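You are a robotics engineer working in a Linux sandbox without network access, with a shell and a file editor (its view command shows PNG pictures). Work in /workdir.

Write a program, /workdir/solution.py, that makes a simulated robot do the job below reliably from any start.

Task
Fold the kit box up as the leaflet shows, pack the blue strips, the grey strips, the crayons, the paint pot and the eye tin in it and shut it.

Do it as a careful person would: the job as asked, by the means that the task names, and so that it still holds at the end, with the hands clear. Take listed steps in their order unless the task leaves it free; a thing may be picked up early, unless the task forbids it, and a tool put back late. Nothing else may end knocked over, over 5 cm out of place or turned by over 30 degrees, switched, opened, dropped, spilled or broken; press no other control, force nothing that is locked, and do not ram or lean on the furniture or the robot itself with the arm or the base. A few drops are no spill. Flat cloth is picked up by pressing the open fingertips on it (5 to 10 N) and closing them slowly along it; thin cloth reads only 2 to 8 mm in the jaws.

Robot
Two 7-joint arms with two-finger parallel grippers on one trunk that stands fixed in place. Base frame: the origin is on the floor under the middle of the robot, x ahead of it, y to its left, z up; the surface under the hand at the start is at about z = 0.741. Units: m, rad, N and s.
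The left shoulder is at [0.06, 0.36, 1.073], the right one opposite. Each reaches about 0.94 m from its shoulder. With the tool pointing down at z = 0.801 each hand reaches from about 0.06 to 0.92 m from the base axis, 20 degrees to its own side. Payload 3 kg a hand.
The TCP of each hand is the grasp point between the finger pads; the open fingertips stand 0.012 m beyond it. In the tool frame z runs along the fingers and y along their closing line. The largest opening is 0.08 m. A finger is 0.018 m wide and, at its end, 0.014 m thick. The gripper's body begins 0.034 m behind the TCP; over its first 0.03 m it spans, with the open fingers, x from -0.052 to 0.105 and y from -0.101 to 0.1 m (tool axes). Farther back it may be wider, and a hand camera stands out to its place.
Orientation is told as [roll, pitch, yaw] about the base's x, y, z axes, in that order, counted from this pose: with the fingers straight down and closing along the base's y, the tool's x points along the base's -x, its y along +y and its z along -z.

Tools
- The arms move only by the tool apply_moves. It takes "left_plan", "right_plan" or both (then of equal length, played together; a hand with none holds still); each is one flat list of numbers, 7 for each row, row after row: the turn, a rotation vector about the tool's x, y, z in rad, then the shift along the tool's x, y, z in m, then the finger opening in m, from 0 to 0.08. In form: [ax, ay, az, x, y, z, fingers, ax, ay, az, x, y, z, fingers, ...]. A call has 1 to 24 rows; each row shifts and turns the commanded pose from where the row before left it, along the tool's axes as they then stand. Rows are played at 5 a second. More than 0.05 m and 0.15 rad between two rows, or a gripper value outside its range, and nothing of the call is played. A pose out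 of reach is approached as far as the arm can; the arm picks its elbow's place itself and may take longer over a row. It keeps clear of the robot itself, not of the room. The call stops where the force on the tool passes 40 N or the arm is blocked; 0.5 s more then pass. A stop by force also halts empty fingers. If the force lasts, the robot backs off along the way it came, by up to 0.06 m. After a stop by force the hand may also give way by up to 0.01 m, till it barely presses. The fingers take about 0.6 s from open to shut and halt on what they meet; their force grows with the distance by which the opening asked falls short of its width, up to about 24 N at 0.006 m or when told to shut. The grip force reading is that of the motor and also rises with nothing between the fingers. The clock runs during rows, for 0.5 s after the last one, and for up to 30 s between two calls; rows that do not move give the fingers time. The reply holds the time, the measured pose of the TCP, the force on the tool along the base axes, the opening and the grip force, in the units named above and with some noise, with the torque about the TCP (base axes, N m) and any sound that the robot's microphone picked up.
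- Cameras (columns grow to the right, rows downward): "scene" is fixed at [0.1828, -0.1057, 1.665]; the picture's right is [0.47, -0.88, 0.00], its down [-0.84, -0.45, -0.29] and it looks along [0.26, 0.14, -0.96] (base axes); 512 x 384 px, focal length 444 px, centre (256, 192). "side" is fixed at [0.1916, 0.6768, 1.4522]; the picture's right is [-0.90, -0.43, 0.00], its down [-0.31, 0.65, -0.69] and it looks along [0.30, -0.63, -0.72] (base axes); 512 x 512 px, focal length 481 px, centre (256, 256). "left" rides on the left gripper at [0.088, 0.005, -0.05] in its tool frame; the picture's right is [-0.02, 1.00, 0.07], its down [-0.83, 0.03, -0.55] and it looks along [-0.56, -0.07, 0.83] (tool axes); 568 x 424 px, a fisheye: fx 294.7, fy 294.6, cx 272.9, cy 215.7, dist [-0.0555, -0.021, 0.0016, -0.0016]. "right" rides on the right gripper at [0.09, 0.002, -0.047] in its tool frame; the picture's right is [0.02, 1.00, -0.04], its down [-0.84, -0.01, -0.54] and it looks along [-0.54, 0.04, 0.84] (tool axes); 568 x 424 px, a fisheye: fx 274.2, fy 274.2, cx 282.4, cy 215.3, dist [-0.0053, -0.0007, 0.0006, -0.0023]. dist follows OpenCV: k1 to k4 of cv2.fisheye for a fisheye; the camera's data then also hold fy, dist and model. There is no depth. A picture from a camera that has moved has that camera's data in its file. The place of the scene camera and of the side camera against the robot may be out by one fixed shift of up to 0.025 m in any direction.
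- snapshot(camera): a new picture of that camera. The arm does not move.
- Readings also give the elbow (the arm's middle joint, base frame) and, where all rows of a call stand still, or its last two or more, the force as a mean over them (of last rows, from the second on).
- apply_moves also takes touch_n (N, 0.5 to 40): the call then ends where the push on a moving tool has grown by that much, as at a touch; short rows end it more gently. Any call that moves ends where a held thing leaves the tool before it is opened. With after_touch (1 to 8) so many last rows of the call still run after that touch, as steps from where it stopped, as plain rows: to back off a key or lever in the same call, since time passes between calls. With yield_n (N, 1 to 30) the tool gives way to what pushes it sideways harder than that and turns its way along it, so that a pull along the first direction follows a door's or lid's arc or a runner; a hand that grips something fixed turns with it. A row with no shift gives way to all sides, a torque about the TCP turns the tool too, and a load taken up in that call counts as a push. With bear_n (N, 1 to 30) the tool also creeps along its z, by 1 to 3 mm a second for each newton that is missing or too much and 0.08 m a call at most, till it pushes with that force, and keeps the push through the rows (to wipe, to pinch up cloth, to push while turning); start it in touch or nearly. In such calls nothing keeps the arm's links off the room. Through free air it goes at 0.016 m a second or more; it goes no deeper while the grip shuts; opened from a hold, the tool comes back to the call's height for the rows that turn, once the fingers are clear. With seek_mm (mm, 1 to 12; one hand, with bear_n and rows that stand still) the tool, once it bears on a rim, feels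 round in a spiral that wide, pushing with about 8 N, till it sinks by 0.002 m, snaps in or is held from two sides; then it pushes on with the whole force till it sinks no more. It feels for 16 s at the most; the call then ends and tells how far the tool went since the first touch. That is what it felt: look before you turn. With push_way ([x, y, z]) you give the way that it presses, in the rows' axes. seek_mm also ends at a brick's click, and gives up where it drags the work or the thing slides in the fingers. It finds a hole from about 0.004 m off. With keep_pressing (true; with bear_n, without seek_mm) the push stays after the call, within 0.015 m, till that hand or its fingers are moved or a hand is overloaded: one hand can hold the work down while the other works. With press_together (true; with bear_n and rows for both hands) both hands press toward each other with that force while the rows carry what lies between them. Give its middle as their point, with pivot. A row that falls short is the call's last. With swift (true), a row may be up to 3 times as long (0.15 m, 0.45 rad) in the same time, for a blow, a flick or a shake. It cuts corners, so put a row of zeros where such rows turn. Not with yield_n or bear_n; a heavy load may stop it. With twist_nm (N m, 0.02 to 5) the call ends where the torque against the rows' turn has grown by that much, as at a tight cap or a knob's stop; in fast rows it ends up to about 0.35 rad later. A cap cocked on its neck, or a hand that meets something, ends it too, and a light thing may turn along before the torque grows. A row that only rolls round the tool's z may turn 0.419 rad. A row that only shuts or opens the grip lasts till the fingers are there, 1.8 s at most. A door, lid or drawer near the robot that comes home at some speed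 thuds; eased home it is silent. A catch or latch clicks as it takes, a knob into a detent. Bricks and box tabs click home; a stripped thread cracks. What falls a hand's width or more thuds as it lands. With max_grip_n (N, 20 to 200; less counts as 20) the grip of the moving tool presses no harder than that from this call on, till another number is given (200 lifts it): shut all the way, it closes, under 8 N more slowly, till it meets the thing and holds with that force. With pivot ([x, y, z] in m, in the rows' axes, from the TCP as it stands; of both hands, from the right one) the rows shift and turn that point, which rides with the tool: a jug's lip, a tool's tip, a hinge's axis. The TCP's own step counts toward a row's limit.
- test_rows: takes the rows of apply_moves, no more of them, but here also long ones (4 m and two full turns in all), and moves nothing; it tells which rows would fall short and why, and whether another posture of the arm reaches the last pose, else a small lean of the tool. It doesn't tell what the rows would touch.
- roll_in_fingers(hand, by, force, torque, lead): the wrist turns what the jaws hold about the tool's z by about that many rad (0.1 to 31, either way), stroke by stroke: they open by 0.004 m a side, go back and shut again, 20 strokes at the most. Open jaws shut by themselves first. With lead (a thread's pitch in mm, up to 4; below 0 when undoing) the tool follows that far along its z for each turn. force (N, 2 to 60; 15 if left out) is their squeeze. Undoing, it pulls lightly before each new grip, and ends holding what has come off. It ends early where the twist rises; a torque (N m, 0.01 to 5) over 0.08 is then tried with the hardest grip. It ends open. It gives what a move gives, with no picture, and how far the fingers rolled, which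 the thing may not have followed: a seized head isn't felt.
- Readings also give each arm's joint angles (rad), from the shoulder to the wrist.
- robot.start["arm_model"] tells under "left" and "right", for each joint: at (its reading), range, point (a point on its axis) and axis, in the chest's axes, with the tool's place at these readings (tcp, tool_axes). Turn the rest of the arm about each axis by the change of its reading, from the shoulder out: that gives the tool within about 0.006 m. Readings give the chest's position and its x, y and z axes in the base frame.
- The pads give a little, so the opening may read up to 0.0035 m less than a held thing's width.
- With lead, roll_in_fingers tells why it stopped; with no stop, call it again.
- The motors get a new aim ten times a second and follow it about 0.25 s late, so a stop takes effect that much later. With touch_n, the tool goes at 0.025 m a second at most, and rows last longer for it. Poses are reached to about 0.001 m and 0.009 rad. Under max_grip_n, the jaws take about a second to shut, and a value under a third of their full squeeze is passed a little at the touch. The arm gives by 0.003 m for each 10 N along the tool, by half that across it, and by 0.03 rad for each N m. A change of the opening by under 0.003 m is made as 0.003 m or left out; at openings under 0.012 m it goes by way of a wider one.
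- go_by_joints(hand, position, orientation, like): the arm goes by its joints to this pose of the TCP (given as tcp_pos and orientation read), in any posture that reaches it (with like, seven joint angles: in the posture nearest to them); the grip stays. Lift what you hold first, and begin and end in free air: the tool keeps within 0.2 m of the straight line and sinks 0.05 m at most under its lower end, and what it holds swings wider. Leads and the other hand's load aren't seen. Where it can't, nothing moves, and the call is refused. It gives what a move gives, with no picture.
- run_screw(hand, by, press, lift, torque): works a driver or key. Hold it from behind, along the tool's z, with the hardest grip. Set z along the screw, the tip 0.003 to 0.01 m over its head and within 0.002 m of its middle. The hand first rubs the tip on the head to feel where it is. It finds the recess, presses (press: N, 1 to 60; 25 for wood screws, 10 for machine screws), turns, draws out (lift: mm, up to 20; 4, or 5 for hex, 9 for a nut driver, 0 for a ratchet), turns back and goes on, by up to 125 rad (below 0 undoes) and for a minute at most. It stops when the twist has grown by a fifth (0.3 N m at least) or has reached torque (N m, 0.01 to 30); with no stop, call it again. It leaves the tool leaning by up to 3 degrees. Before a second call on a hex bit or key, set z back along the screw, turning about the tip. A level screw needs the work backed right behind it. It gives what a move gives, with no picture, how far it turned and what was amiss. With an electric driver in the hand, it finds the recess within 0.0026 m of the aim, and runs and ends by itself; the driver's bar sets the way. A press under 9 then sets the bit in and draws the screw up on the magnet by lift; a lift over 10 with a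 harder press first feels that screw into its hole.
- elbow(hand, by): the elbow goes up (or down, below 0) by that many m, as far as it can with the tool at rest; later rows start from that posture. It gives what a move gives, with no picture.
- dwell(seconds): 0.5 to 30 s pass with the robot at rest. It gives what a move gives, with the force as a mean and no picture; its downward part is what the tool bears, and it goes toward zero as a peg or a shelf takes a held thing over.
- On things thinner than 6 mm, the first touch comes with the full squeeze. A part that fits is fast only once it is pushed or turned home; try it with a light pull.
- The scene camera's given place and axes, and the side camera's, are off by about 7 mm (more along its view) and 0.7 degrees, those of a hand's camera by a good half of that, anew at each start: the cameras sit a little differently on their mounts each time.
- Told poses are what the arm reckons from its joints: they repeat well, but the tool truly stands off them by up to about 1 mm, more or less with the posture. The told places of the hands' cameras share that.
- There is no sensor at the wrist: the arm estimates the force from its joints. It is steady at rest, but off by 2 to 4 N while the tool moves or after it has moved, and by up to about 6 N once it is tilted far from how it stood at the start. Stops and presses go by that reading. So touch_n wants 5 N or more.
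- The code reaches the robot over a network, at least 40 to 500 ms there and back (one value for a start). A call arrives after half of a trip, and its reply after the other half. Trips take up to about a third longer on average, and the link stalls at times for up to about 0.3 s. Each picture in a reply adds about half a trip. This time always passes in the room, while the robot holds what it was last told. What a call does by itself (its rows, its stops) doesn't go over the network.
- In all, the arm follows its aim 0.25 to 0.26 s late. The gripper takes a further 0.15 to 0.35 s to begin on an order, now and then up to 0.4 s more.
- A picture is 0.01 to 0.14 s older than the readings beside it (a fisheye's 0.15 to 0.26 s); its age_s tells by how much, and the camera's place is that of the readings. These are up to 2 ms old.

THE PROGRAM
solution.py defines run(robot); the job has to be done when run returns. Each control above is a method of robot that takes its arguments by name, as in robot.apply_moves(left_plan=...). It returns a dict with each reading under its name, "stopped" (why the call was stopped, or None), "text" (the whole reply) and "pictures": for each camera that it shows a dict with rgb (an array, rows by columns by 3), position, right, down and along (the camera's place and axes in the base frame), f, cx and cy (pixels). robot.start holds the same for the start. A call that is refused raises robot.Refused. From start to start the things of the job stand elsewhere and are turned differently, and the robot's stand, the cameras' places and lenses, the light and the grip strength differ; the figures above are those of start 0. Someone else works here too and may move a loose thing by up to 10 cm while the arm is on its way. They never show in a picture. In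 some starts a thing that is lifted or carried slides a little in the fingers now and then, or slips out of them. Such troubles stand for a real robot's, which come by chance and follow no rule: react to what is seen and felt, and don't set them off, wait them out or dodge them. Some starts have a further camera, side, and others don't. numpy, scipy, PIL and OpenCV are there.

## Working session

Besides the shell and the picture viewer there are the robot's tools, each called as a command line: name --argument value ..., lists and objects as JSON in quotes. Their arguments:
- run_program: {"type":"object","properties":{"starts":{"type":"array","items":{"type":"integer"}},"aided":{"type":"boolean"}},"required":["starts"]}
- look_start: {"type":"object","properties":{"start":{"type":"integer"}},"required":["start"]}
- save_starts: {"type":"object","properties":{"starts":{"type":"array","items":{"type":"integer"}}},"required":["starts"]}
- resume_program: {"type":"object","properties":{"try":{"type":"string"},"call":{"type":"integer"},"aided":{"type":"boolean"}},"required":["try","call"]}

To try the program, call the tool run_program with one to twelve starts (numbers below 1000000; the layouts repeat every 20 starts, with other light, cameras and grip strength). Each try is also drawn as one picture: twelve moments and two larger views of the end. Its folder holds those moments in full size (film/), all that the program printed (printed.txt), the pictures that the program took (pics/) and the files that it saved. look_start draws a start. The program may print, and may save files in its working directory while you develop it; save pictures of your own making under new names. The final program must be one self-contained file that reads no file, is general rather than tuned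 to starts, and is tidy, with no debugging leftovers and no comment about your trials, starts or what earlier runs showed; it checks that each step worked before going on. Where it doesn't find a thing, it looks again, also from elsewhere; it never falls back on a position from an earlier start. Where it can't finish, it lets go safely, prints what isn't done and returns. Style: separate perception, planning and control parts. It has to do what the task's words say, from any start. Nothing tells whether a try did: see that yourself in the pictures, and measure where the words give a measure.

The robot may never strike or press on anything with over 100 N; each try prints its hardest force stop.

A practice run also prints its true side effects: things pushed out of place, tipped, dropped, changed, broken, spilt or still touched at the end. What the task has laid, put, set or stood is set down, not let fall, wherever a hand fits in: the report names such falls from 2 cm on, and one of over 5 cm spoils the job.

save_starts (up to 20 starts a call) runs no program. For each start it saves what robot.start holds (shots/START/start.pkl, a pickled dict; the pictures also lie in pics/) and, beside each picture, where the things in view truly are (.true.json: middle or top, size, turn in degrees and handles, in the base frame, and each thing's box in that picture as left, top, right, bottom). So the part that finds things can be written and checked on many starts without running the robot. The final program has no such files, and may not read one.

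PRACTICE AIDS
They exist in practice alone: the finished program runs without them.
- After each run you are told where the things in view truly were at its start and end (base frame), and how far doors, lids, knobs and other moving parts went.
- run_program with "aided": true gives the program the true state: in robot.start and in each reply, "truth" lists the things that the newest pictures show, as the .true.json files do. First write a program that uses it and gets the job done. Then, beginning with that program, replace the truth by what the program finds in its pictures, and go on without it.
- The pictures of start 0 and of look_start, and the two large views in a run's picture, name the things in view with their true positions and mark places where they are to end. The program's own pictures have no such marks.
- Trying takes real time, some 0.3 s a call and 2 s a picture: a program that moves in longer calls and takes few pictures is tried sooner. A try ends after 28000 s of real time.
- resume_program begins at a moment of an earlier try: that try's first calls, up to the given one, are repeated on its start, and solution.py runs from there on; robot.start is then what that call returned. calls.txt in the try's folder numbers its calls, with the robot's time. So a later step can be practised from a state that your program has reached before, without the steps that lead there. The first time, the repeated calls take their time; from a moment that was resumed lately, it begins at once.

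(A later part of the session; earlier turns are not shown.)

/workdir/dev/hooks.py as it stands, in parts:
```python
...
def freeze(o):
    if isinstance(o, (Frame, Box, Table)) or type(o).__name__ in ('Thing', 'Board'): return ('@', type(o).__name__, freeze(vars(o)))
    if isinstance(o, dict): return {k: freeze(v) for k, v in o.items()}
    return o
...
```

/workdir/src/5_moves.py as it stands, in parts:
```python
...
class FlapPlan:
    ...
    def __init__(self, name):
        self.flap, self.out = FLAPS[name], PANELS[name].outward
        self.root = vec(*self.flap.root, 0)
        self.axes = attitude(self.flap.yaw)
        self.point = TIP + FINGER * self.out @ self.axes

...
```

```bash
cd /workdir; for s in 8 11; do sed -n '/== 2/,$p' runs/047_start$s/log.txt | cut -c1-150 | sed -n '5,21p'; done; grep -E "edge|table|lift" runs/028*/log.txt runs/039*/log.txt -h | head -24 | cut -c1-120
```

```text
  FIT#49 [466.4 229.5 740.7] y0.4 n447 0.86 err[ 0.6 -0.5 -0.2] -0.4 
#50 hold<fold_flap | l[61.5,24.2,7.5] F[-1,1,2] g79.9
#51 touch<hold | l[62.2,24.8,2.9] F[-1,1,2] g79.9 | touch
#52 press<hold | l[62.3,24.9,2.7] F[-7,5,27] g79.9
#53 lift_flap<fold_flap | r[-120.4,-62.6,7.5] F[1,-1,0] g0.0
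#54 lift_flap<fold_flap | r[-120.6,-61.7,3.4] F[1,-2,3] g0.0
#55 touch<lift_flap | r[-120.2,-61.5,3.4] F[3,0,1] g0.0 | touch
#56 shift<lift_flap | r[-120.3,-61.5,3.4] F[4,-1,3] g0.0
#57 touch<lift_flap | r[-120.9,-61.7,3.5] F[1,-1,-1] g0.0 | touch
#58 press<lift_flap | r[-60.1,-62.1,29.1] F[0,0,1] g0.0
#59 lift_flap<fold_flap | r[-128.6,-61.4,7.6] F[1,-1,0] g0.0
#60 lift_flap<fold_flap | r[-123.5,-61.5,5.1] F[1,-1,0] g0.0
#61 touch<lift_flap | r[-108.5,-61.8,4.4] F[0,-1,-1] g0.0
#62 press<lift_flap | r[-53.0,-62.3,22.3] F[-9,-2,-2] g0.0 | box[3, -2, 0] y1
#63 lift_flap<fold_flap | r[-53.8,-61.6,49.1] F[-2,0,2] g0.0
#64 lift_flap<fold_flap | r[-58.1,-62.2,46.8] F[0,-1,3] g0.0
#65 fold_flap<g | r[-37.7,-61.9,36.7] F[-1,-1,2] g0.0
  FIT#48 [454.4 145.1 746.8] y0.1 n473 0.94 err[-0.4 -0.1 -0.3] -0.1 
#49 hold<fold_flap | l[61.8,24.6,7.9] F[-2,-1,-2] g80.1
#50 touch<hold | l[62.1,25.0,3.2] F[0,0,0] g80.1 | touch
#51 press<hold | l[62.3,24.9,2.9] F[-6,6,30] g80.1
#52 lift_flap<fold_flap | r[-121.7,-61.9,7.4] F[1,-1,1] g0.0
#53 lift_flap<fold_flap | r[-120.6,-62.0,2.9] F[0,0,5] g0.0
#54 touch<lift_flap | r[-120.9,-62.1,2.9] F[-1,-2,5] g0.0 | touch
#55 shift<lift_flap | r[-120.9,-62.1,2.9] F[-1,-2,4] g0.0
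#56 touch<lift_flap | r[-121.3,-61.9,3.0] F[0,-1,0] g0.0 | touch
#57 press<lift_flap | r[-77.4,-61.5,29.0] F[-1,-1,1] g0.0
#58 lift_flap<fold_flap | r[-128.7,-62.7,6.6] F[-1,0,1] g0.0
#59 lift_flap<fold_flap | r[-124.1,-62.4,4.3] F[-1,0,0] g0.0
#60 touch<lift_flap | r[-110.7,-62.3,4.8] F[-1,0,0] g0.0
#61 press<lift_flap | r[-65.3,-62.5,24.5] F[-2,0,1] g0.0
#62 lift_flap<fold_flap | r[-60.4,-62.6,46.4] F[0,0,1] g0.0
#63 fold_flap<g | r[-39.4,-62.5,35.5] F[0,0,2] g0.0
#65 fold_flap<g | r[-80.7,-62.3,79.4] F[-1,0,0] g0.0
#15 edge | r [-142.   -62.4    1.8] F[ 0.3 -0.4  2.8] g0.0 |  | STOP row 9 (right hand): touch
#17 table | r [-143.1  -62.4    0.6] F[ 0.5 -0.4  2.6] g0.0 |  | STOP row 6 (right hand): touch
#18 lift | r [-134.9  -62.8   17.6] F[-11.6  -3.7  -0.5] g0.0 | ls=21 | box[3. 0. 1.] y0 t0
#21 edge2 | r [-138.5  -62.7    1.9] F[-1.8  0.8  1.3] g0.0 |  | STOP row 11 (right hand): touch
#22 lift2 | r [-131.4  -62.7   20.3] F[-11.2  -1.5   1. ] g0.0 | ls=28
#33 edge | l [141.8  62.    2.3] F[ 2.7  1.7 -0.5] g0.0 |  | STOP row 11 (left hand): touch
#35 table | l [142.8  61.4  -0.1] F[0.1 0.  0.1] g0.0 |  | STOP row 10 (left hand): touch
#36 lift | l [134.9  63.4  18.9] F[ 7.9  2.6 -2.9] g0.0 | rs=25 | box[0. 2. 1.] y1 t0
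#39 edge2 | l [140.6  61.4   1.4] F[3.3 0.8 0.4] g0.0 |  | STOP row 9 (left hand): touch
#40 lift2 | l [131.5  62.8  21.1] F[8.  1.8 0.8] g0.0 | rs=33 | box[-1.  3.  1.] y1 t0
#78 edge | r [ -44.8 -186.9    1.5] F[-1.4 -1.6  1.4] g0.0 |  | STOP row 10 (right hand): touch
#80 table | r [ -44.8 -188.1    0.3] F[-1.1 -0.8  1.5] g0.0 |  | STOP row 9 (right hand): touch
#81 lift | r [ -44.4 -171.6   24.4] F[-0.8 -1.2  1.1] g0.0 |  | box[0. 1. 1.] y2 t0
#84 edge2 | r [ -44.8 -186.1    1.4] F[-0.6 -1.1  1.4] g0.0 |  | STOP row 9 (right hand): touch
#85 lift2 | r [ -45.  -181.9   22.4] F[ -3.2 -10.9   1.5] g0.0 | fw=5 iw=8 wt=9
#124 edge  | r [-129.8  186.2    1.9] F[-1.6  0.2  2.1] g0.0 |  | STOP row 9 (right hand): touch
#126 table | r [-130.8  186.     0.5] F[-1.4 -0.3  2.3] g0.0 |  | STOP row 11 (right hand): touch
#127 lift | r [-122.7  185.8   20.2] F[-9.3 -2.9  0.5] g0.0 | llw=28 | box[ 4. -0.  2.] y1 t1
#130 edge2 | r [-127.6  185.6    1.5] F[-2.6 -1.2  1. ] g0.0 |  | box[ 3. -0.  1.] y1 t0 | STOP row 10 (right hand): tou
#131 lift2 | r [-121.2  185.7   15.7] F[-11.3  -3.9  -1. ] g0.0 | llw=30
#143 edge  | l [128.8 233.4   2. ] F[2.9 1.9 1.6] g0.0 |  | STOP row 10 (left hand): touch
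#145 table | l [129.8 232.4   0. ] F[-1.1 -0.4  2.4] g0.0 |  | STOP row 10 (left hand): touch
#146 lift | l [121.9 234.1  21. ] F[ 7.3  2.6 -1.7] g0.0 | rlw=31 | box[2. 2. 1.] y2 t0
#149 edge2 | l [127.3 233.    1.2] F[ 3.  -0.1  0.5] g0.0 |  | STOP row 10 (left hand): touch
```

```bash
cd /workdir; sed -i 's/self.point = TIP + FINGER \* self.out @ self.axes/self.point = TIP - FINGER * self.out @ self.axes/' src/5_moves.py; ./mk 047_start8 2
```

```text
resume 047_start8 call 43 near_side
```

resume_program --try "047_start8" --call 43 --aided true

```text
start 8: the program crashed; ended at 174 s after 28 calls; force stops 0; side effects: kit box is still touched; kit box back is still touched; picture: runs/048_start8/film.png
truly, at the start (base frame, m): kit box middle [0.477, 0.191, 0.742], turned 21.0 degrees; blue strips middle [0.613, -0.076, 0.757], turned 99.0 degrees; kit box inside top [0.476, 0.192, 0.744], turned 21.0 degrees; grey strips middle [0.556, -0.108, 0.757], turned 95.0 degrees; crayons middle [0.431, -0.088, 0.757], turned 98.0 degrees; paint pot middle [0.478, -0.015, 0.766], turned -66.0 degrees; eye tin middle [0.502, -0.148, 0.76], turned 137.0 degrees; box leaflet middle [0.79, 0.209, 0.873], turned -98.0 degrees; kit box right side middle [0.575, 0.229, 0.742], turned to 0.0 degrees (shut 90.0, open 0.0); kit box right front ear middle [0.612, 0.134, 0.742], turned to -0.0 degrees (shut 90.0, open 0.0); kit box right back ear middle [0.538, 0.322, 0.742], turned to 0.0 degrees (shut 90.0, open 0.0); kit box front wall middle [0.514, 0.097, 0.742], turned to -0.0 degrees (shut 90.0, open 0.0); kit box wall top middle [0.523, 0.072, 0.742], turned to -0.0 degrees (shut 90.0, open 0.0); kit box back wall middle [0.44, 0.284, 0.742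], turned to -0.0 degrees (shut 90.0, open 0.0); kit box inner wall middle [0.533, 0.048, 0.742], turned to 0.0 degrees (shut 90.0, open 0.0); kit box right lid wing middle [0.493, 0.41, 0.742], turned to 0.0 degrees (shut 90.0, open 0.0)
truly, at the end (base frame, m): kit box middle [0.47, 0.228, 0.742], turned 1.0 degrees; blue strips middle [0.613, -0.076, 0.757], turned 99.0 degrees; kit box inside top [0.47, 0.23, 0.744], turned 1.0 degrees; grey strips middle [0.556, -0.108, 0.757], turned 95.0 degrees; crayons middle [0.431, -0.088, 0.757], turned 98.0 degrees; paint pot middle [0.478, -0.015, 0.766], turned -66.0 degrees; eye tin middle [0.502, -0.148, 0.76], turned 137.0 degrees; kit box right side middle [0.575, 0.23, 0.742], turned to 0.0 degrees (shut 90.0, open 0.0); kit box right back ear middle [0.573, 0.329, 0.742], turned to 0.0 degrees (shut 90.0, open 0.0); kit box back wall middle [0.468, 0.328, 0.742], turned to 0.0 degrees (shut 90.0, open 0.0); kit box left front ear middle [0.386, 0.124, 0.765], turned to -1.2 degrees (shut 90.0, open 0.0); kit box right front ear middle [0.577, 0.127, 0.742], turned to 0.0 degrees (shut 90.0, open 0.0); kit box front wall middle [0.472, 0.128, 0.742], turned to -0.0 degrees (shut 90.0, open 0.0); kit box left side middle [0.385, 0.227, 0.765], turned to 80.7 degrees (shut 90.0, open 0.0); kit box inner wall middle [0.472, 0.074, 0.742], turned to -0.0 degrees (shut 90.0, open 0.0); kit box wall top middle [0.472, 0.101, 0.742], turned to 0.0 degrees (shut 90.0, open 0.0)
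truly, parts that move: kit box right side turns from 90 (shut) to 0 (open) degrees: 0 at the start, 0 to 0 on the way, 0 at the end; kit box right front ear turns from 90 (shut) to 0 (open) degrees: -0 at the start, -0 to -0 on the way, 0 at the end; kit box right back ear turns from 90 (shut) to 0 (open) degrees: 0 at the start, 0 to 0 on the way, 0 at the end; kit box front wall turns from 90 (shut) to 0 (open) degrees: -0 at the start, -0 to -0 on the way, -0 at the end; kit box wall top turns from 90 (shut) to 0 (open) degrees: -0 at the start, -0 to -0 on the way, 0 at the end; kit box back wall turns from 90 (shut) to 0 (open) degrees: -0 at the start, -0 to -0 on the way, 0 at the end; kit box inner wall turns from 90 (shut) to 0 (open) degrees: 0 at the start, 0 to 0 on the way, -0 at the end; kit box right lid wing turns from 90 (shut) to 0 (open) degrees: 0 at the start, 0 to 0 on the way, 0 at the end
Traceback (most recent call last):
  File "solution.py", line 1154, in run
    pickle.dump(dict(n=Dev.n, name=names[i], job=freeze({k: v for k, v in vars(job).items() if k != 'arms'}), arms=freeze(a)), open(f'state{i:02d}.pkl', 'wb'))
    ~~~~~~~~~~~^^^^^^^^^^^^^^^^^^^^^^^^^^^^^^^^^^^^^^^^^^^^^^^^^^^^^^^^^^^^^^^^^^^^^^^^^^^^^^^^^^^^^^^^^^^^^^^^^^^^^^^^^^^^^^^^^^^^^^^^^^^^^^^^^^^^^^^^^^^^^^^^
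_pickle.PicklingError: Can't pickle <class '<run_path>.Aim'>: import of module '<run_path>' failed
```

```bash
cd /workdir; ./lg -1 '==|FIT.*~|GOAL|STOP|REFUSED|FAIL|Error|SND' | cut -c1-200
```

```text
048_start8
== 2 near_side call 43 t=101.3
  FIT#71 [469.6 228.  740.7] y1.0 n224 0.79 err[ 0.4 -0.1 -0.2] 0.0 ns=81~0.4(81)
```

```bash
cd /workdir; sed -i 's/isinstance(o, (Frame, Box, Table))/isinstance(o, (Frame, Box, Table, Aim))/' dev/hooks.py; ./mk
```

```text
(no output)
```

run_program --starts '[8,11]' --aided true

```text
start 8: the program ran to its end; ended at 365 s after 157 calls; force stops 1, the hardest at 40 N; side effects: kit box lid is still touched; picture: runs/049_start8/film.png
truly, at the start (base frame, m): kit box middle [0.477, 0.191, 0.742], turned 21.0 degrees; blue strips middle [0.613, -0.076, 0.757], turned 99.0 degrees; kit box inside top [0.476, 0.192, 0.744], turned 21.0 degrees; grey strips middle [0.556, -0.108, 0.757], turned 95.0 degrees; crayons middle [0.431, -0.088, 0.757], turned 98.0 degrees; paint pot middle [0.478, -0.015, 0.766], turned -66.0 degrees; eye tin middle [0.502, -0.148, 0.76], turned 137.0 degrees; box leaflet middle [0.79, 0.209, 0.873], turned -98.0 degrees; kit box right side middle [0.575, 0.229, 0.742], turned to 0.0 degrees (shut 90.0, open 0.0); kit box right front ear middle [0.612, 0.134, 0.742], turned to -0.0 degrees (shut 90.0, open 0.0); kit box right back ear middle [0.538, 0.322, 0.742], turned to 0.0 degrees (shut 90.0, open 0.0); kit box front wall middle [0.514, 0.097, 0.742], turned to -0.0 degrees (shut 90.0, open 0.0); kit box wall top middle [0.523, 0.072, 0.742], turned to -0.0 degrees (shut 90.0, open 0.0); kit box back wall middle [0.44, 0.284, 0.742], turned to -0.0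 degrees (shut 90.0, open 0.0); kit box inner wall middle [0.533, 0.048, 0.742], turned to 0.0 degrees (shut 90.0, open 0.0); kit box right lid wing middle [0.493, 0.41, 0.742], turned to 0.0 degrees (shut 90.0, open 0.0)
truly, at the end (base frame, m): kit box middle [0.474, 0.231, 0.742], turned 1.0 degrees; blue strips middle [0.613, -0.076, 0.757], turned 99.0 degrees; kit box inside top [0.474, 0.233, 0.744], turned 1.0 degrees; grey strips middle [0.556, -0.108, 0.757], turned 95.0 degrees; crayons middle [0.431, -0.088, 0.757], turned 98.0 degrees; paint pot middle [0.478, -0.015, 0.766], turned -66.0 degrees; eye tin middle [0.502, -0.148, 0.76], turned 137.0 degrees; kit box back wall middle [0.472, 0.332, 0.742], turned to -0.0 degrees (shut 90.0, open 0.0); kit box left back ear middle [0.411, 0.305, 0.771], turned to 87.1 degrees (shut 90.0, open 0.0); kit box right back ear middle [0.533, 0.307, 0.771], turned to 87.5 degrees (shut 90.0, open 0.0); kit box lid middle [0.47, 0.427, 0.742], turned to 0.0 degrees (shut 90.0, open 0.0); kit box left lid wing middle [0.375, 0.428, 0.742], turned to 0.1 degrees (shut 90.0, open 0.0); kit box left side middle [0.387, 0.23, 0.765], turned to 76.9 degrees (shut 90.0, open 0.0); kit box right lid wing middle [0.565, 0.432, 0.742], turned to 0.1 degrees (shut 90.0, open 0.0); kit box right side middle [0.56, 0.233, 0.765], turned to 77.4 degrees (shut 90.0, open 0.0); packing board middle [0.519, -0.085, 0.745], turned -82.0 degrees
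truly, parts that move: kit box right side turns from 90 (shut) to 0 (open) degrees: 0 at the start, 0 to 136.1 on the way, 77.4 at the end; kit box right front ear turns from 90 (shut) to 0 (open) degrees: -0 at the start, -1.1 to 166.1 on the way, 89 at the end; kit box right back ear turns from 90 (shut) to 0 (open) degrees: 0 at the start, -3.3 to 162.6 on the way, 87.5 at the end; kit box front wall turns from 90 (shut) to 0 (open) degrees: -0 at the start, -0 to 0.4 on the way, 0.4 at the end; kit box wall top turns from 90 (shut) to 0 (open) degrees: -0 at the start, -0.1 to 0.1 on the way, -0.1 at the end; kit box back wall turns from 90 (shut) to 0 (open) degrees: -0 at the start, -0.5 to -0 on the way, -0 at the end; kit box inner wall turns from 90 (shut) to 0 (open) degrees: 0 at the start, 0 to 0.1 on the way, 0 at the end; kit box right lid wing turns from 90 (shut) to 0 (open) degrees: 0 at the start, 0 to 0.1 on the way, 0.1 at the end
FAILED near_front_ear stopped in row 2 (left hand): the force on the tool passed its limit at 40 N (the readings are from after the stop); the commanded pose is now the measured one

start 11: the program ran to its end; ended at 432 s after 203 calls; force stops 1, the hardest at 45 N; side effects: kit box is still touched; kit box inner is still touched; kit box lid is still touched; picture: runs/049_start11/film.png
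truly, at the start (base frame, m): kit box middle [0.522, 0.119, 0.748], turned -11.0 degrees; blue strips middle [0.477, -0.178, 0.763], turned 111.0 degrees; kit box inside top [0.523, 0.12, 0.749], turned -11.0 degrees; grey strips middle [0.546, -0.16, 0.763], turned 87.0 degrees; crayons middle [0.347, -0.171, 0.763], turned 78.0 degrees; paint pot middle [0.415, -0.11, 0.773], turned 67.0 degrees; eye tin middle [0.415, -0.187, 0.766], turned 105.0 degrees; box leaflet middle [0.775, 0.121, 0.879], turned -102.0 degrees; kit box right back ear middle [0.644, 0.197, 0.748], turned to 0.0 degrees (shut 90.0, open 0.0); kit box right side middle [0.626, 0.099, 0.748], turned to 0.0 degrees (shut 90.0, open 0.0); kit box back wall middle [0.541, 0.217, 0.748], turned to -0.0 degrees (shut 90.0, open 0.0); kit box right lid wing middle [0.652, 0.296, 0.748], turned to 0.0 degrees (shut 90.0, open 0.0); kit box lid middle [0.558, 0.311, 0.748], turned to 0.0 degrees (shut 90.0, open 0.0); kit box right front ear middle [0.607, -0.001, 0.748], turned to -0.0 degrees (shut 90.0, open 0.0); kit box front wall middle [0.504, 0.02, 0.748], turned to -0.0 degrees (shut 90.0, open 0.0); kit box left back ear middle [0.437, 0.236, 0.748], turned to 0.0 degrees (shut 90.0, open 0.0)
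truly, at the end (base frame, m): kit box middle [0.457, 0.147, 0.748], turned 2.0 degrees; blue strips middle [0.477, -0.178, 0.763], turned 111.0 degrees; kit box inside top [0.457, 0.149, 0.749], turned 2.0 degrees; grey strips middle [0.546, -0.16, 0.763], turned 87.0 degrees; crayons middle [0.347, -0.171, 0.763], turned 78.0 degrees; paint pot middle [0.415, -0.11, 0.773], turned 67.0 degrees; eye tin middle [0.415, -0.187, 0.766], turned 105.0 degrees; kit box back wall middle [0.454, 0.247, 0.748], turned to -0.0 degrees (shut 90.0, open 0.0); kit box right front ear middle [0.516, 0.081, 0.776], turned to 101.3 degrees (shut 90.0, open 0.0); kit box wall top middle [0.459, 0.074, 0.798], turned to 28.8 degrees (shut 90.0, open 0.0); kit box inner wall middle [0.458, 0.099, 0.8], turned to 60.4 degrees (shut 90.0, open 0.0); kit box left back ear middle [0.395, 0.219, 0.776], turned to 87.6 degrees (shut 90.0, open 0.0); kit box front wall middle [0.459, 0.071, 0.772], turned to 92.2 degrees (shut 90.0, open 0.0); kit box right back ear middle [0.514, 0.223, 0.776], turned to 87.1 degrees (shut 90.0, open 0.0); kit box lid middle [0.451, 0.342, 0.748], turned to 0.0 degrees (shut 90.0, open 0.0); kit box right side middle [0.542, 0.15, 0.771], turned to 79.9 degrees (shut 90.0, open 0.0)
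truly, parts that move: kit box right back ear turns from 90 (shut) to 0 (open) degrees: 0 at the start, -1.4 to 163 on the way, 87.1 at the end; kit box right side turns from 90 (shut) to 0 (open) degrees: 0 at the start, 0 to 134.9 on the way, 79.9 at the end; kit box back wall turns from 90 (shut) to 0 (open) degrees: -0 at the start, -0.4 to -0 on the way, -0 at the end; kit box right lid wing turns from 90 (shut) to 0 (open) degrees: 0 at the start, 0 to 0.1 on the way, 0.1 at the end; kit box lid turns from 90 (shut) to 0 (open) degrees: 0 at the start, 0 to 0.3 on the way, 0 at the end; kit box right front ear turns from 90 (shut) to 0 (open) degrees: -0 at the start, -1.3 to 164.3 on the way, 101.3 at the end; kit box front wall turns from 90 (shut) to 0 (open) degrees: -0 at the start, -0 to 94 on the way, 92.2 at the end; kit box left back ear turns from 90 (shut) to 0 (open) degrees: 0 at the start, -1.4 to 162.6 on the way, 87.6 at the end
FAILED fold_front stopped in row 2 (right hand): the force on the tool passed its limit at 45 N (the readings are from after the stop); the commanded pose is now the measured one
```

```bash
cd /workdir; ./lg -2 '==|FIT.*~|GOAL|STOP|REFUSED|FAIL|Error|SND' | cut -c1-200
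```

```text
049_start11
== 0 survey call 0 t=0.0
== 1 place_blank call 26 t=68.9
  GOAL [455.  145.  746.9] 0 edge 268 0.1
== 2 near_side call 43 t=105.6
  FIT#70 [457.6 144.6 746.9] y0.6 n231 0.92 err[-0.6 -0.6 -0.4] 0.4 ns=80~0.4(80)
== 3 far_side call 70 t=174.7
  FIT#99 [454.8 147.  746.9] y0.9 n264 0.95 err[-0.8 -0.  -0.4] 0.1 fs=81~0.4(80)
== 4 far_back_ear call 99 t=248.4
  FIT#110 [454.5 146.2 746.9] y0.8 n263 0.87 err[-0.5 -0.2 -0.4] 0.2 fs=80~0.4(80)
  FIT#118 [454.4 146.2 746.9] y0.8 n289 0.91 err[-0.4 -0.2 -0.4] 0.2 fs=77~0.4(77)
== 5 near_back_ear call 118 t=280.2
  FIT#129 [454.1 146.3 746.9] y0.8 n223 0.57 err[-0.1 -0.3 -0.4] 0.2 ns=81~0.3(80)
  FIT#137 [454.1 146.4 746.9] y0.9 n241 0.62 err[-0.1 -0.4 -0.4] 0.1 ns=78~0.4(77)
== 6 far_front_ear call 137 t=314.3
  FIT#148 [454.5 146.7 746.9] y1.0 n194 0.86 err[-0.5 -0.7 -0.4] 0.0 fs=77~0.4(77)
  FIT#156 [454.4 146.9 746.9] y1.0 n216 0.87 err[-0.4 -0.9 -0.4] 0.0 fs=78~0.4(77)
== 7 near_front_ear call 156 t=354.1
  FIT#167 [454.3 147.2 746.9] y1.0 n205 0.90 err[-0.3 -1.2 -0.4] -0.0 ns=77~0.4(77)
  FIT#175 [454.3 147.4 746.9] y1.1 n213 0.83 err[-0.4 -1.4 -0.4] -0.1 ns=76~0.4(77)
== 8 fold_front call 175 t=386.5
#203 push<fold_front | r[53.5,-64.1,56.5] F[1,-2,5] g41.5 | FW=92 IW=60 WT=29 | box[3, 1, 0] y1 | STOP the force on the tool passed its limit at 45 N
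FAILED stopped in row 2 (right hand): the force on the tool passed its limit at 45 N (the readings are from after the stop); the commanded pose is now the measured one
== end 203 432.3 {'fbe': 87, 'fs': 80, 'ffe': 101, 'FW': 92, 'nbe': 88, 'ns': 77, 'nfe': 89, 'IW': 60, 'WT': 29}
049_start8
== 0 survey call 0 t=0.0
== 1 place_blank call 26 t=59.4
  GOAL [470.  230.  740.8] 0 edge 292 -0.02
== 2 near_side call 42 t=97.3
  FIT#70 [475.4 229.2 740.8] y1.2 n263 0.93 err[ 0.6 -0.2 -0.3] -0.2 ns=81~0.4(80)
== 3 far_side call 70 t=170.4
  FIT#99 [473.3 232.5 740.8] y1.3 n236 0.95 err[-0.3  0.5 -0.3] -0.3 fs=81~0.4(81)
== 4 far_back_ear call 99 t=248.6
  FIT#110 [473.6 231.2 740.8] y1.1 n264 0.92 err[ 0.4  0.8 -0.3] -0.1 fs=81~0.3(81)
  FIT#118 [473.7 231.8 740.8] y1.1 n289 0.91 err[ 0.3  0.2 -0.3] -0.1 fs=79~0.3(78)
== 5 near_back_ear call 118 t=284.1
  FIT#129 [473.7 231.2 740.8] y1.2 n233 0.65 err[ 0.3 -0.2 -0.3] -0.2 ns=80~0.4(80)
  FIT#137 [474.  231.3 740.8] y1.2 n222 0.61 err[-0.  -0.3 -0.3] -0.2 ns=76~0.4(77)
== 6 far_front_ear call 137 t=321.9
  FIT#148 [473.6 232.2 740.8] y1.2 n214 0.90 err[ 0.4 -0.2 -0.3] -0.2 fs=78~0.4(78)
  FIT#156 [473.7 232.1 740.8] y1.2 n208 0.84 err[ 0.2 -1.1 -0.3] -0.2 fs=77~0.4(77)
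== 7 near_front_ear call 156 t=363.1
#157 shift<release | l[-11.8,109.4,2.9] F[0,0,0] g79.9 | STOP the force on the tool passed its limit at 40 N
FAILED stopped in row 2 (left hand): the force on the tool passed its limit at 40 N (the readings are from after the stop); the commanded pose is now the measured one
== end 157 365.3 {'fs': 77, 'ffe': 89, 'fbe': 88, 'ns': 77, 'nbe': 87}
```

```bash
cd /workdir && ls && wc -l src/* dev/* && cat src/1_models.py
```

```text
dev
lastlog
lg
ll
mk
mont
pics
runs
shots
solution.py
src
start0
     202 src/1_models.py
     204 src/2_perception.py
      83 src/4_planning.py
     154 src/5_moves.py
     137 src/6_control.py
     281 src/7_job.py
    9490 dev/a.png
   11745 dev/all_left.png
   10932 dev/all_right.png
   12903 dev/all_scene.png
   17761 dev/all_side.png
      64 dev/arm.py
    4678 dev/b.png
    4382 dev/c.png
      31 dev/cam.py
      23 dev/e1.py
      14 dev/e2.py
      19 dev/e3.py
      27 dev/e4.py
      17 dev/e5.py
       7 dev/e6.py
      98 dev/hooks.py
       6 dev/jl.py
       8 dev/lay.py
     115 dev/lib.py
     148 dev/lib2.py
      25 dev/prog.py
      14 dev/t1.py
      17 dev/t2.py
   73585 total
"""Fold the kit box, pack the five things in it and shut it.

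Lengths are in mm and angles in degrees. The box's frame lies on the table under
the middle of its base, with x away from the robot and y toward the lid.
"""
from collections import namedtuple
from dataclasses import dataclass, field, replace

import cv2
import numpy as np
from scipy import ndimage, optimize
from scipy.spatial.transform import Rotation

LEFT, RIGHT = HANDS = ("left", "right")


class Trouble(Exception):
    """A step did not go as it should."""


# ------------------------------------------------------------------ geometry

def vec(*values):
    return np.array(values, float)


UP = vec(0, 0, 1)
FINGERS_DOWN = np.diag([-1.0, 1.0, -1.0])


def sin(angle):
    return np.sin(np.radians(angle))


def cos(angle):
    return np.cos(np.radians(angle))


def unit(v):
    return v / (np.linalg.norm(v, axis=-1, keepdims=True) + 1e-12)


def wrap(angle, period=360):
    return (angle + period / 2) % period - period / 2


def turn(axis, angle):
    return Rotation.from_euler(axis, angle, degrees=True).as_matrix()


def attitude(yaw, lean=0, toward=0):
    """Tool axes: fingers down at this yaw, then the wrist leant toward a bearing."""
    return turn("z", toward) @ turn("y", lean) @ turn("z", yaw - toward) @ FINGERS_DOWN


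@dataclass(frozen=True)
class Frame:
    """An upright frame within the base frame."""
    origin: np.ndarray
    yaw: float = 0.0

    @property
    def axes(self):
        return turn("z", self.yaw)

    def to_base(self, points):
        return self.origin + np.asarray(points, float) @ self.axes.T

    def from_base(self, points):
        return (np.asarray(points, float) - self.origin) @ self.axes


def prism(outline, low, high):
    """The half-spaces (normals, offsets) of a convex outline drawn out along z."""
    corners = np.c_[outline, np.zeros(len(outline))]
    normals = unit(np.cross(np.roll(corners, -1, 0) - corners, UP))
    normals *= np.sign(normals[0] @ (corners[0] - corners.mean(0)))
    return np.r_[normals, [UP, -UP]], np.r_[(normals * corners).sum(1), high, -low]


def placed(solid, axes, origin):
    normals = solid[0] @ axes.T
    return normals, solid[1] + normals @ origin


def rays_hit(solids, eye, rays):
    hit = np.zeros(len(rays), bool)
    for normals, offsets in solids:
        slope = rays @ normals.T + 1e-12
        reach = (offsets - normals @ eye) / slope
        enter = np.where(slope < 0, reach, 0).max(1, initial=0)
        hit |= enter < np.where(slope > 0, reach, np.inf).min(1)
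    return hit


def oblong(x0, x1, y0, y1):
    return np.array([(x0, y0), (x1, y0), (x1, y1), (x0, y1)], float)


def along_outline(outline, spacing):
    """Evenly spaced points on a closed outline, and its direction at each."""
    points, directions = [], []
    for a, b in zip(outline, np.roll(outline, -1, 0)):
        count = max(1, round(np.linalg.norm(b - a) / spacing))
        points += [a + (b - a) * (k + 0.5) / count for k in range(count)]
        directions += [unit(b - a)] * count
    return np.array(points), np.array(directions)


# ------------------------------------------------- shapes of the box and hand

CARD = 3.0
WALL = 47.0
HALF_X, HALF_Y = 81.5, 76.5
LID_HALF, LID_LENGTH = 76.5, 143.5

Panel = namedtuple("Panel", "parent outward crease outline")


def cut_blank():
    """The panels of the flat blank; each is creased `crease` mm along `outward`."""
    back, front = vec(0, 1, 0), vec(0, -1, 0)
    panels = {
        "base": Panel(None, back, 0, oblong(-HALF_X, HALF_X, -HALF_Y, HALF_Y)),
        "front wall": Panel("base", front, HALF_Y, oblong(-HALF_X, HALF_X, -123.5, -HALF_Y)),
        "wall top": Panel("front wall", front, 123.5, oblong(-79, 79, -130.5, -123.5)),
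        "inner wall": Panel("wall top", front, 130.5,
                            vec((-79, -130.5), (-76, -175.5), (76, -175.5), (79, -130.5))),
        "back wall": Panel("base", back, HALF_Y, oblong(-HALF_X, HALF_X, HALF_Y, 123.5)),
        "lid": Panel("back wall", back, 123.5, oblong(-77.5, 77.5, 123.5, 267)),
        "tuck": Panel("lid", back, 267, vec((-72, 267), (72, 267), (60.5, 305.5), (-60.5, 305.5))),
    }
    front_ear = vec((84.5, -73), (126.5, -73), (126.5, -115), (116.5, -133), (84.5, -133))
    back_ear = vec((84.5, 73), (126.5, 73), (126.5, 110), (116.5, 128), (84.5, 128))
    wing = vec((76.5, 129.5), (84, 131.5), (92, 137), (98, 143.5), (108, 158), (115.5, 174),
               (115.5, 245), (76.5, 260))
    for end, sign in (("near", -1), ("far", 1)):
        mirror, outward, side = (sign, 1), vec(sign, 0, 0), f"{end} side"
        panels[side] = Panel("base", outward, HALF_X, oblong(HALF_X, 128.5, -73, 73) * mirror)
        panels[f"{end} front ear"] = Panel(side, front, 73, front_ear * mirror)
        panels[f"{end} back ear"] = Panel(side, back, 73, back_ear * mirror)
        panels[f"{end} wing"] = Panel("lid", outward, LID_HALF, wing * mirror)
        panels[f"{end} tab"] = Panel("inner wall", front, 175.5, oblong(28, 61, -178.5, -175.5) * mirror)
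    return panels


PANELS = cut_blank()
SLABS = {name: prism(panel.outline, 0, CARD) for name, panel in PANELS.items()}
RIMS = {name: along_outline(np.c_[panel.outline, [CARD / 2] * len(panel.outline)], 4)
        for name, panel in PANELS.items()}


def hangs_on(name, other):
    return name is not None and (name == other or hangs_on(PANELS[name].parent, other))


@dataclass(frozen=True)
class Box:
    """Where the box is and how far each of its creases is folded."""
    frame: Frame
    folds: dict = field(default_factory=dict)

    def fold(self, name):
        return self.folds.get(name, 0.0)

    def folded(self, folds):
        return replace(self, folds={**self.folds, **folds})

    def moved(self, shift, yaw=0.0):
        return replace(self, frame=Frame(self.frame.origin + shift, self.frame.yaw + yaw))

    def placements(self):
        """For each panel, the (axes, origin) that take the flat blank to the base frame."""
        result = {None: (self.frame.axes, self.frame.origin)}
        for name, panel in PANELS.items():
            axes, origin = result[panel.parent]
            point, axis = crease_line(name)
            bend = Rotation.from_rotvec(axis * np.radians(self.fold(name))).as_matrix()
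            result[name] = axes @ bend, origin + axes @ (point - bend @ point)
        del result[None]
        return result

    def solids(self):
        return [placed(SLABS[name], *where) for name, where in self.placements().items()]


def crease_line(name):
    panel = PANELS[name]
    return panel.outward * panel.crease + UP * CARD / 2, np.cross(panel.outward, UP)


def hand_solids(tcp, axes, opening):
    """A gripper with its camera and wrist, drawn a little large."""
    blocks = [(-26, 26, -105, 105, -60, -31), (-35, 35, -105, 105, -104, -52),
              (-56, -30, -19, 19, -89, -42), (-60, 60, -60, 60, -300, -100)]
    for thickness, low, high in ((18, -6, 15), (30, -34, -3)):
        inner, outer = opening / 2 - 3, opening / 2 + thickness
        blocks += [(-13, 13, inner, outer, low, high), (-13, 13, -outer, -inner, low, high)]
    blocks += [(76, 116, -20, 22, -89, -45), (30, 85, -9, 11, -104, -61)]
    return [placed(prism(oblong(*block[:4]), *block[4:]), axes, tcp) for block in blocks]
```

```bash
cd /workdir && cat src/2_perception.py
```

```text
# ---------------------------------------------------------------- perception

CONTRAST = 0.05  # a clear step in greenness between card and table
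MOUNT_DOUBT = [4, 4, 8, 0.4, 0.4, 0.4, 0.4]  # of a camera's shift, turn and blur


class View:
    """One picture of a hand camera, with the hands that may stand in its way."""

    def __init__(self, camera, picture, hands, mount):
        self.camera, self.picture, self.hands, self.mount = camera, picture, hands, mount
        self.rgb = np.asarray(picture["rgb"], np.float32)
        red, green, blue = np.moveaxis(np.log(cv2.GaussianBlur(self.rgb, (0, 0), 0.7) + 8), 2, 0)
        self.brightness, self.greenness = green, green - 0.65 * red - 0.35 * blue
        lit = (cv2.GaussianBlur(self.rgb, (0, 0), 1.5).max(2) > 22).astype(np.uint8)
        self.greenness[cv2.erode(lit, np.ones((5, 5), np.uint8)) == 0] = np.nan
        self.told_axes = np.stack([picture[k] for k in ("right", "down", "along")], 1)

    @property
    def eye(self):
        return 1000 * np.asarray(self.picture["position"]) + self.told_axes @ self.mount[:3]

    @property
    def axes(self):
        return self.told_axes @ Rotation.from_rotvec(np.radians(self.mount[3:6])).as_matrix()

    def project(self, points):
        lens = self.picture
        x, y, z = np.moveaxis((points - self.eye) @ self.axes, -1, 0)
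        radius = np.hypot(x, y) + 1e-9
        angle = np.arctan2(radius, z)
        if lens.get("model") == "fisheye":
            spread = angle * np.polyval([*lens["dist"][::-1], 1], angle ** 2)
        else:
            spread = np.tan(angle)
        scale = np.where(angle < 1.3, spread, 10) / radius
        return lens["cx"] + lens["f"] * scale * x - 0.5, lens["cy"] + lens.get("fy", lens["f"]) * scale * y - 0.5

    def sample(self, image, points):
        """The image's values at a 2-D array of points in space; NaN out of sight."""
        if not points.size:
            return np.zeros(points.shape[:-1] + image.shape[2:])
        columns, rows = (a.astype(np.float32) for a in self.project(points))
        return cv2.remap(image, columns, rows, cv2.INTER_LINEAR, borderValue=(np.nan,) * 3)


def silhouette(view, box):
    """Points where the box's outline should show, their outward normals and their panels."""
    eye, parts = view.eye, []
    for name, (axes, origin) in box.placements().items():
        points, directions = RIMS[name][0] @ axes.T + origin, RIMS[name][1] @ axes.T
        across = np.cross(unit(points - eye), directions)
        broadside = np.linalg.norm(across, axis=1) > 0.35
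        for normals in (unit(across[broadside]), -unit(across[broadside])):
            face = np.sign(normals @ axes[:, 2])[:, None] * axes[:, 2] * CARD / 2
            parts.append((points[broadside] + face, normals, np.full(len(normals), name, object)))
    points, normals, names = (np.concatenate(part) for part in zip(*parts))
    solids = box.solids() + view.hands
    free = np.isfinite(view.sample(view.greenness, np.stack([points - 4 * normals, points + 4 * normals]))).all(0)
    for margin in (0.6, 3, 6):
        free[free] = ~rays_hit(solids, eye, points[free] + margin * normals[free] - eye)
    return points[free], normals[free], names[free]


def edge_offsets(view, points, normals, reach):
    """How far along each normal the card gives way to the table, how clearly (0 to 1), and the glare there.

    Blur lets the brighter side of an edge look larger, in proportion to that glare.
    """
    offsets = np.linspace(-reach - 2, reach + 2, 49)
    pitch = offsets[1] - offsets[0]
    lines = points[:, None] + offsets[:, None] * normals[:, None]
    beside = unit(np.cross(normals, points - view.eye))[:, None]
    profile = np.mean([view.sample(view.greenness, lines + k * beside) for k in (-1.3, 0, 1.3)], 0)
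    slope = np.nan_to_num(ndimage.gaussian_filter1d(profile, 0.8 / pitch, axis=1, order=1, mode="nearest"))
    peak = offsets[np.where(np.abs(offsets) <= reach, slope, -1).argmax(1)]
    step = slope * (np.abs(offsets - peak[:, None]) <= 2)
    weight = np.maximum(step, 0) ** 2 + 1e-12
    clearness = np.clip(step.sum(1) / CONTRAST * 2 - 0.7, 0, 1) * np.isfinite(profile).all(1)
    inside, outside = view.sample(view.brightness, points + (peak + [[-3], [3]])[..., None] * normals)
    glare = np.nan_to_num(inside - outside) * np.linalg.norm(points - view.eye, axis=1) / view.picture["f"]
    return (weight * offsets).sum(1) / weight.sum(1) - (1 + view.mount[6]) * glare, clearness, glare


def search_box(views, box, span, swing, pitch):
    """The pose on a grid round the box's last one that best puts card inside and table outside."""
    steps = np.arange(-span, span + 0.1, pitch)
    shifts = np.array([(x, y, 0) for x in steps for y in steps])
    yaws = np.arange(-swing, swing + 0.1, pitch / 2.5)
    score = np.zeros((len(yaws), len(shifts))) - 1e-3 * np.linalg.norm(shifts, axis=1)
    for view in views:
        points, normals, _ = (part[::3] for part in silhouette(view, box))
        for row, yaw in enumerate(yaws):
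            outside, inside = (
                view.sample(view.greenness, box.frame.origin + shifts[:, None]
                            + (points + side * normals - box.frame.origin) @ turn("z", yaw).T)
                for side in (pitch, -pitch))
            score[row] += np.nansum(np.clip((outside - inside) / (1.5 * CONTRAST), -1, 1), 1)
    row, column = np.unravel_index(score.argmax(), score.shape)
    return box.moved(shifts[column], yaws[row])


Fit = namedtuple("Fit", "box agreeing share doubt")


def fit_box(views, box, creases=(), height=False, mounts=False, reaches=(5, 3, 2, 2)):
    """Fit the box's outline to the pictures by robust least squares.

    Free are its place and yaw, the folds of `creases` and, on request, the
    table's height and the cameras' mounts (which are corrected in place).
    """
    mount_of = {view.camera: view.mount for view in views} if mounts else {}
    sigma = np.r_[20, 20, 20 if height else 1e-4, 10, [8] * len(creases), MOUNT_DOUBT * len(mount_of)]
    total = np.concatenate([np.zeros(4 + len(creases)), *mount_of.values()])
    for reach in reaches:
        rows, misses, clearness = [np.zeros((0, len(sigma)))], [[]], [[]]
        where = box.placements()
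        for view in views:
            points, normals, names = silhouette(view, box)
            if not len(points):
                continue
            columns = [normals, np.radians(np.cross(points - box.frame.origin, normals) @ UP)]
            for crease in creases:
                (axes, origin), (point, axis) = where[crease], crease_line(crease)
                lever = np.cross(points - origin - axes @ point, normals) @ (axes @ axis)
                columns.append(np.radians(lever) * [hangs_on(name, crease) for name in names])
            offset, clear, glare = edge_offsets(view, points, normals, reach)
            mounting = np.c_[-normals @ view.axes, np.radians(np.cross(normals, points - view.eye)) @ view.axes, glare]
            columns += [mounting * (camera == view.camera) for camera in mount_of]
            rows.append(np.column_stack(columns))
            misses.append(offset)
            clearness.append(clear)
        rows, misses, clearness = (np.concatenate(part) for part in (rows, misses, clearness))
        change = np.zeros(len(sigma))
        for scale in np.geomspace(reach, 0.2 * reach, 6):
            weight = clearness / (1 + ((misses - rows @ change) / scale) ** 2) ** 2
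            normal = rows.T @ (rows * weight[:, None]) + np.diag(sigma ** -2)
            change = np.linalg.solve(normal, rows.T @ (weight * misses) - total / sigma ** 2)
        total += change
        box = box.moved(change[:3], change[3])
        box = box.folded({name: box.fold(name) + by for name, by in zip(creases, change[4:])})
        for mount, by in zip(mount_of.values(), change[4 + len(creases):].reshape(-1, len(MOUNT_DOUBT))):
            mount += by
    agreeing = int(np.sum((clearness > 0.3) & (np.abs(misses - rows @ change) < 1)))
    doubt = dict(zip(("x", "y", "z", "yaw", *creases), np.sqrt(np.diag(np.linalg.inv(normal)))))
    return Fit(box, agreeing, agreeing / max(len(misses), 1), doubt)


def table_level(view, box):
    """The greenness of the table in this picture, taken round the box."""
    points, normals, _ = silhouette(view, box)
    outside, inside = view.sample(view.greenness, np.stack([points + 5 * normals, points - 5 * normals]))
    seen = outside - inside > CONTRAST
    return np.median(outside[seen]) if seen.sum() >= 10 else np.nan


def judge_fold(views, box, name, angles):
    """The box with that fold of a crease which the pictures bear out best."""
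    levels = [table_level(view, box) for view in views]

    def evidence(angle):
        total = -0.01 * abs(angle - box.fold(name))
        for view, level in zip(views, levels):
            points, normals, _ = silhouette(view, box.folded({name: angle}))
            outside, inside = view.sample(view.greenness, np.stack([points + 2.5 * normals, points - 2.5 * normals]))
            step = np.clip((outside - inside) / CONTRAST, -1, 1)
            total += np.nansum(step) - 2 * np.sum((inside > level - 0.6 * CONTRAST) & (step < 0.5))
        return total

    return box.folded({name: max(angles, key=evidence)})


def level_grid(x0, x1, y0, y1, z, pitch):
    x, y = np.meshgrid(np.arange(x0, x1, pitch), np.arange(y0, y1, pitch), indexing="ij")
    return np.stack([x, y, np.full(x.shape, z)], -1).astype(float)


class Table:
    """The table's near edge, and the outlines of what stands on it besides the box."""

    def __init__(self, views, box):
        grid = level_grid(200, 800, -400, 640, box.frame.origin[2], 4)
        bare = np.zeros(grid.shape[:2], bool)
        seen = np.zeros_like(bare)
        for view in views:
            rays = (grid - view.eye).reshape(-1, 3)
            green = view.sample(cv2.blur(view.greenness, (3, 3)), grid) - table_level(view, box)
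            visible = np.isfinite(green) & ~rays_hit(view.hands, view.eye, rays).reshape(bare.shape)
            behind_box = rays_hit(box.solids(), view.eye, rays).reshape(bare.shape)
            bare |= visible & (np.abs(green) < 1.2 * CONTRAST) | behind_box
            seen |= visible
        other = ndimage.binary_opening(seen & ~bare, np.ones((7, 7)))
        bare = ndimage.binary_opening(seen & ~other, np.ones((3, 3)))
        rows = bare.any(0) & (grid[0, :, 1] > 0)
        x, y = grid[bare.argmax(0), 0, 0][rows], grid[0, rows, 1]
        half = len(x) // 2
        self.slope = np.median((x[-half:] - x[:half]) / (y[-half:] - y[:half]))
        self.edge = np.median(x - self.slope * y)
        self.obstacles = grid[other & ~ndimage.binary_erosion(other) & (self.overhang(grid) < -25)]

    def overhang(self, points):
        return self.edge + self.slope * points[..., 1] - points[..., 0]
```

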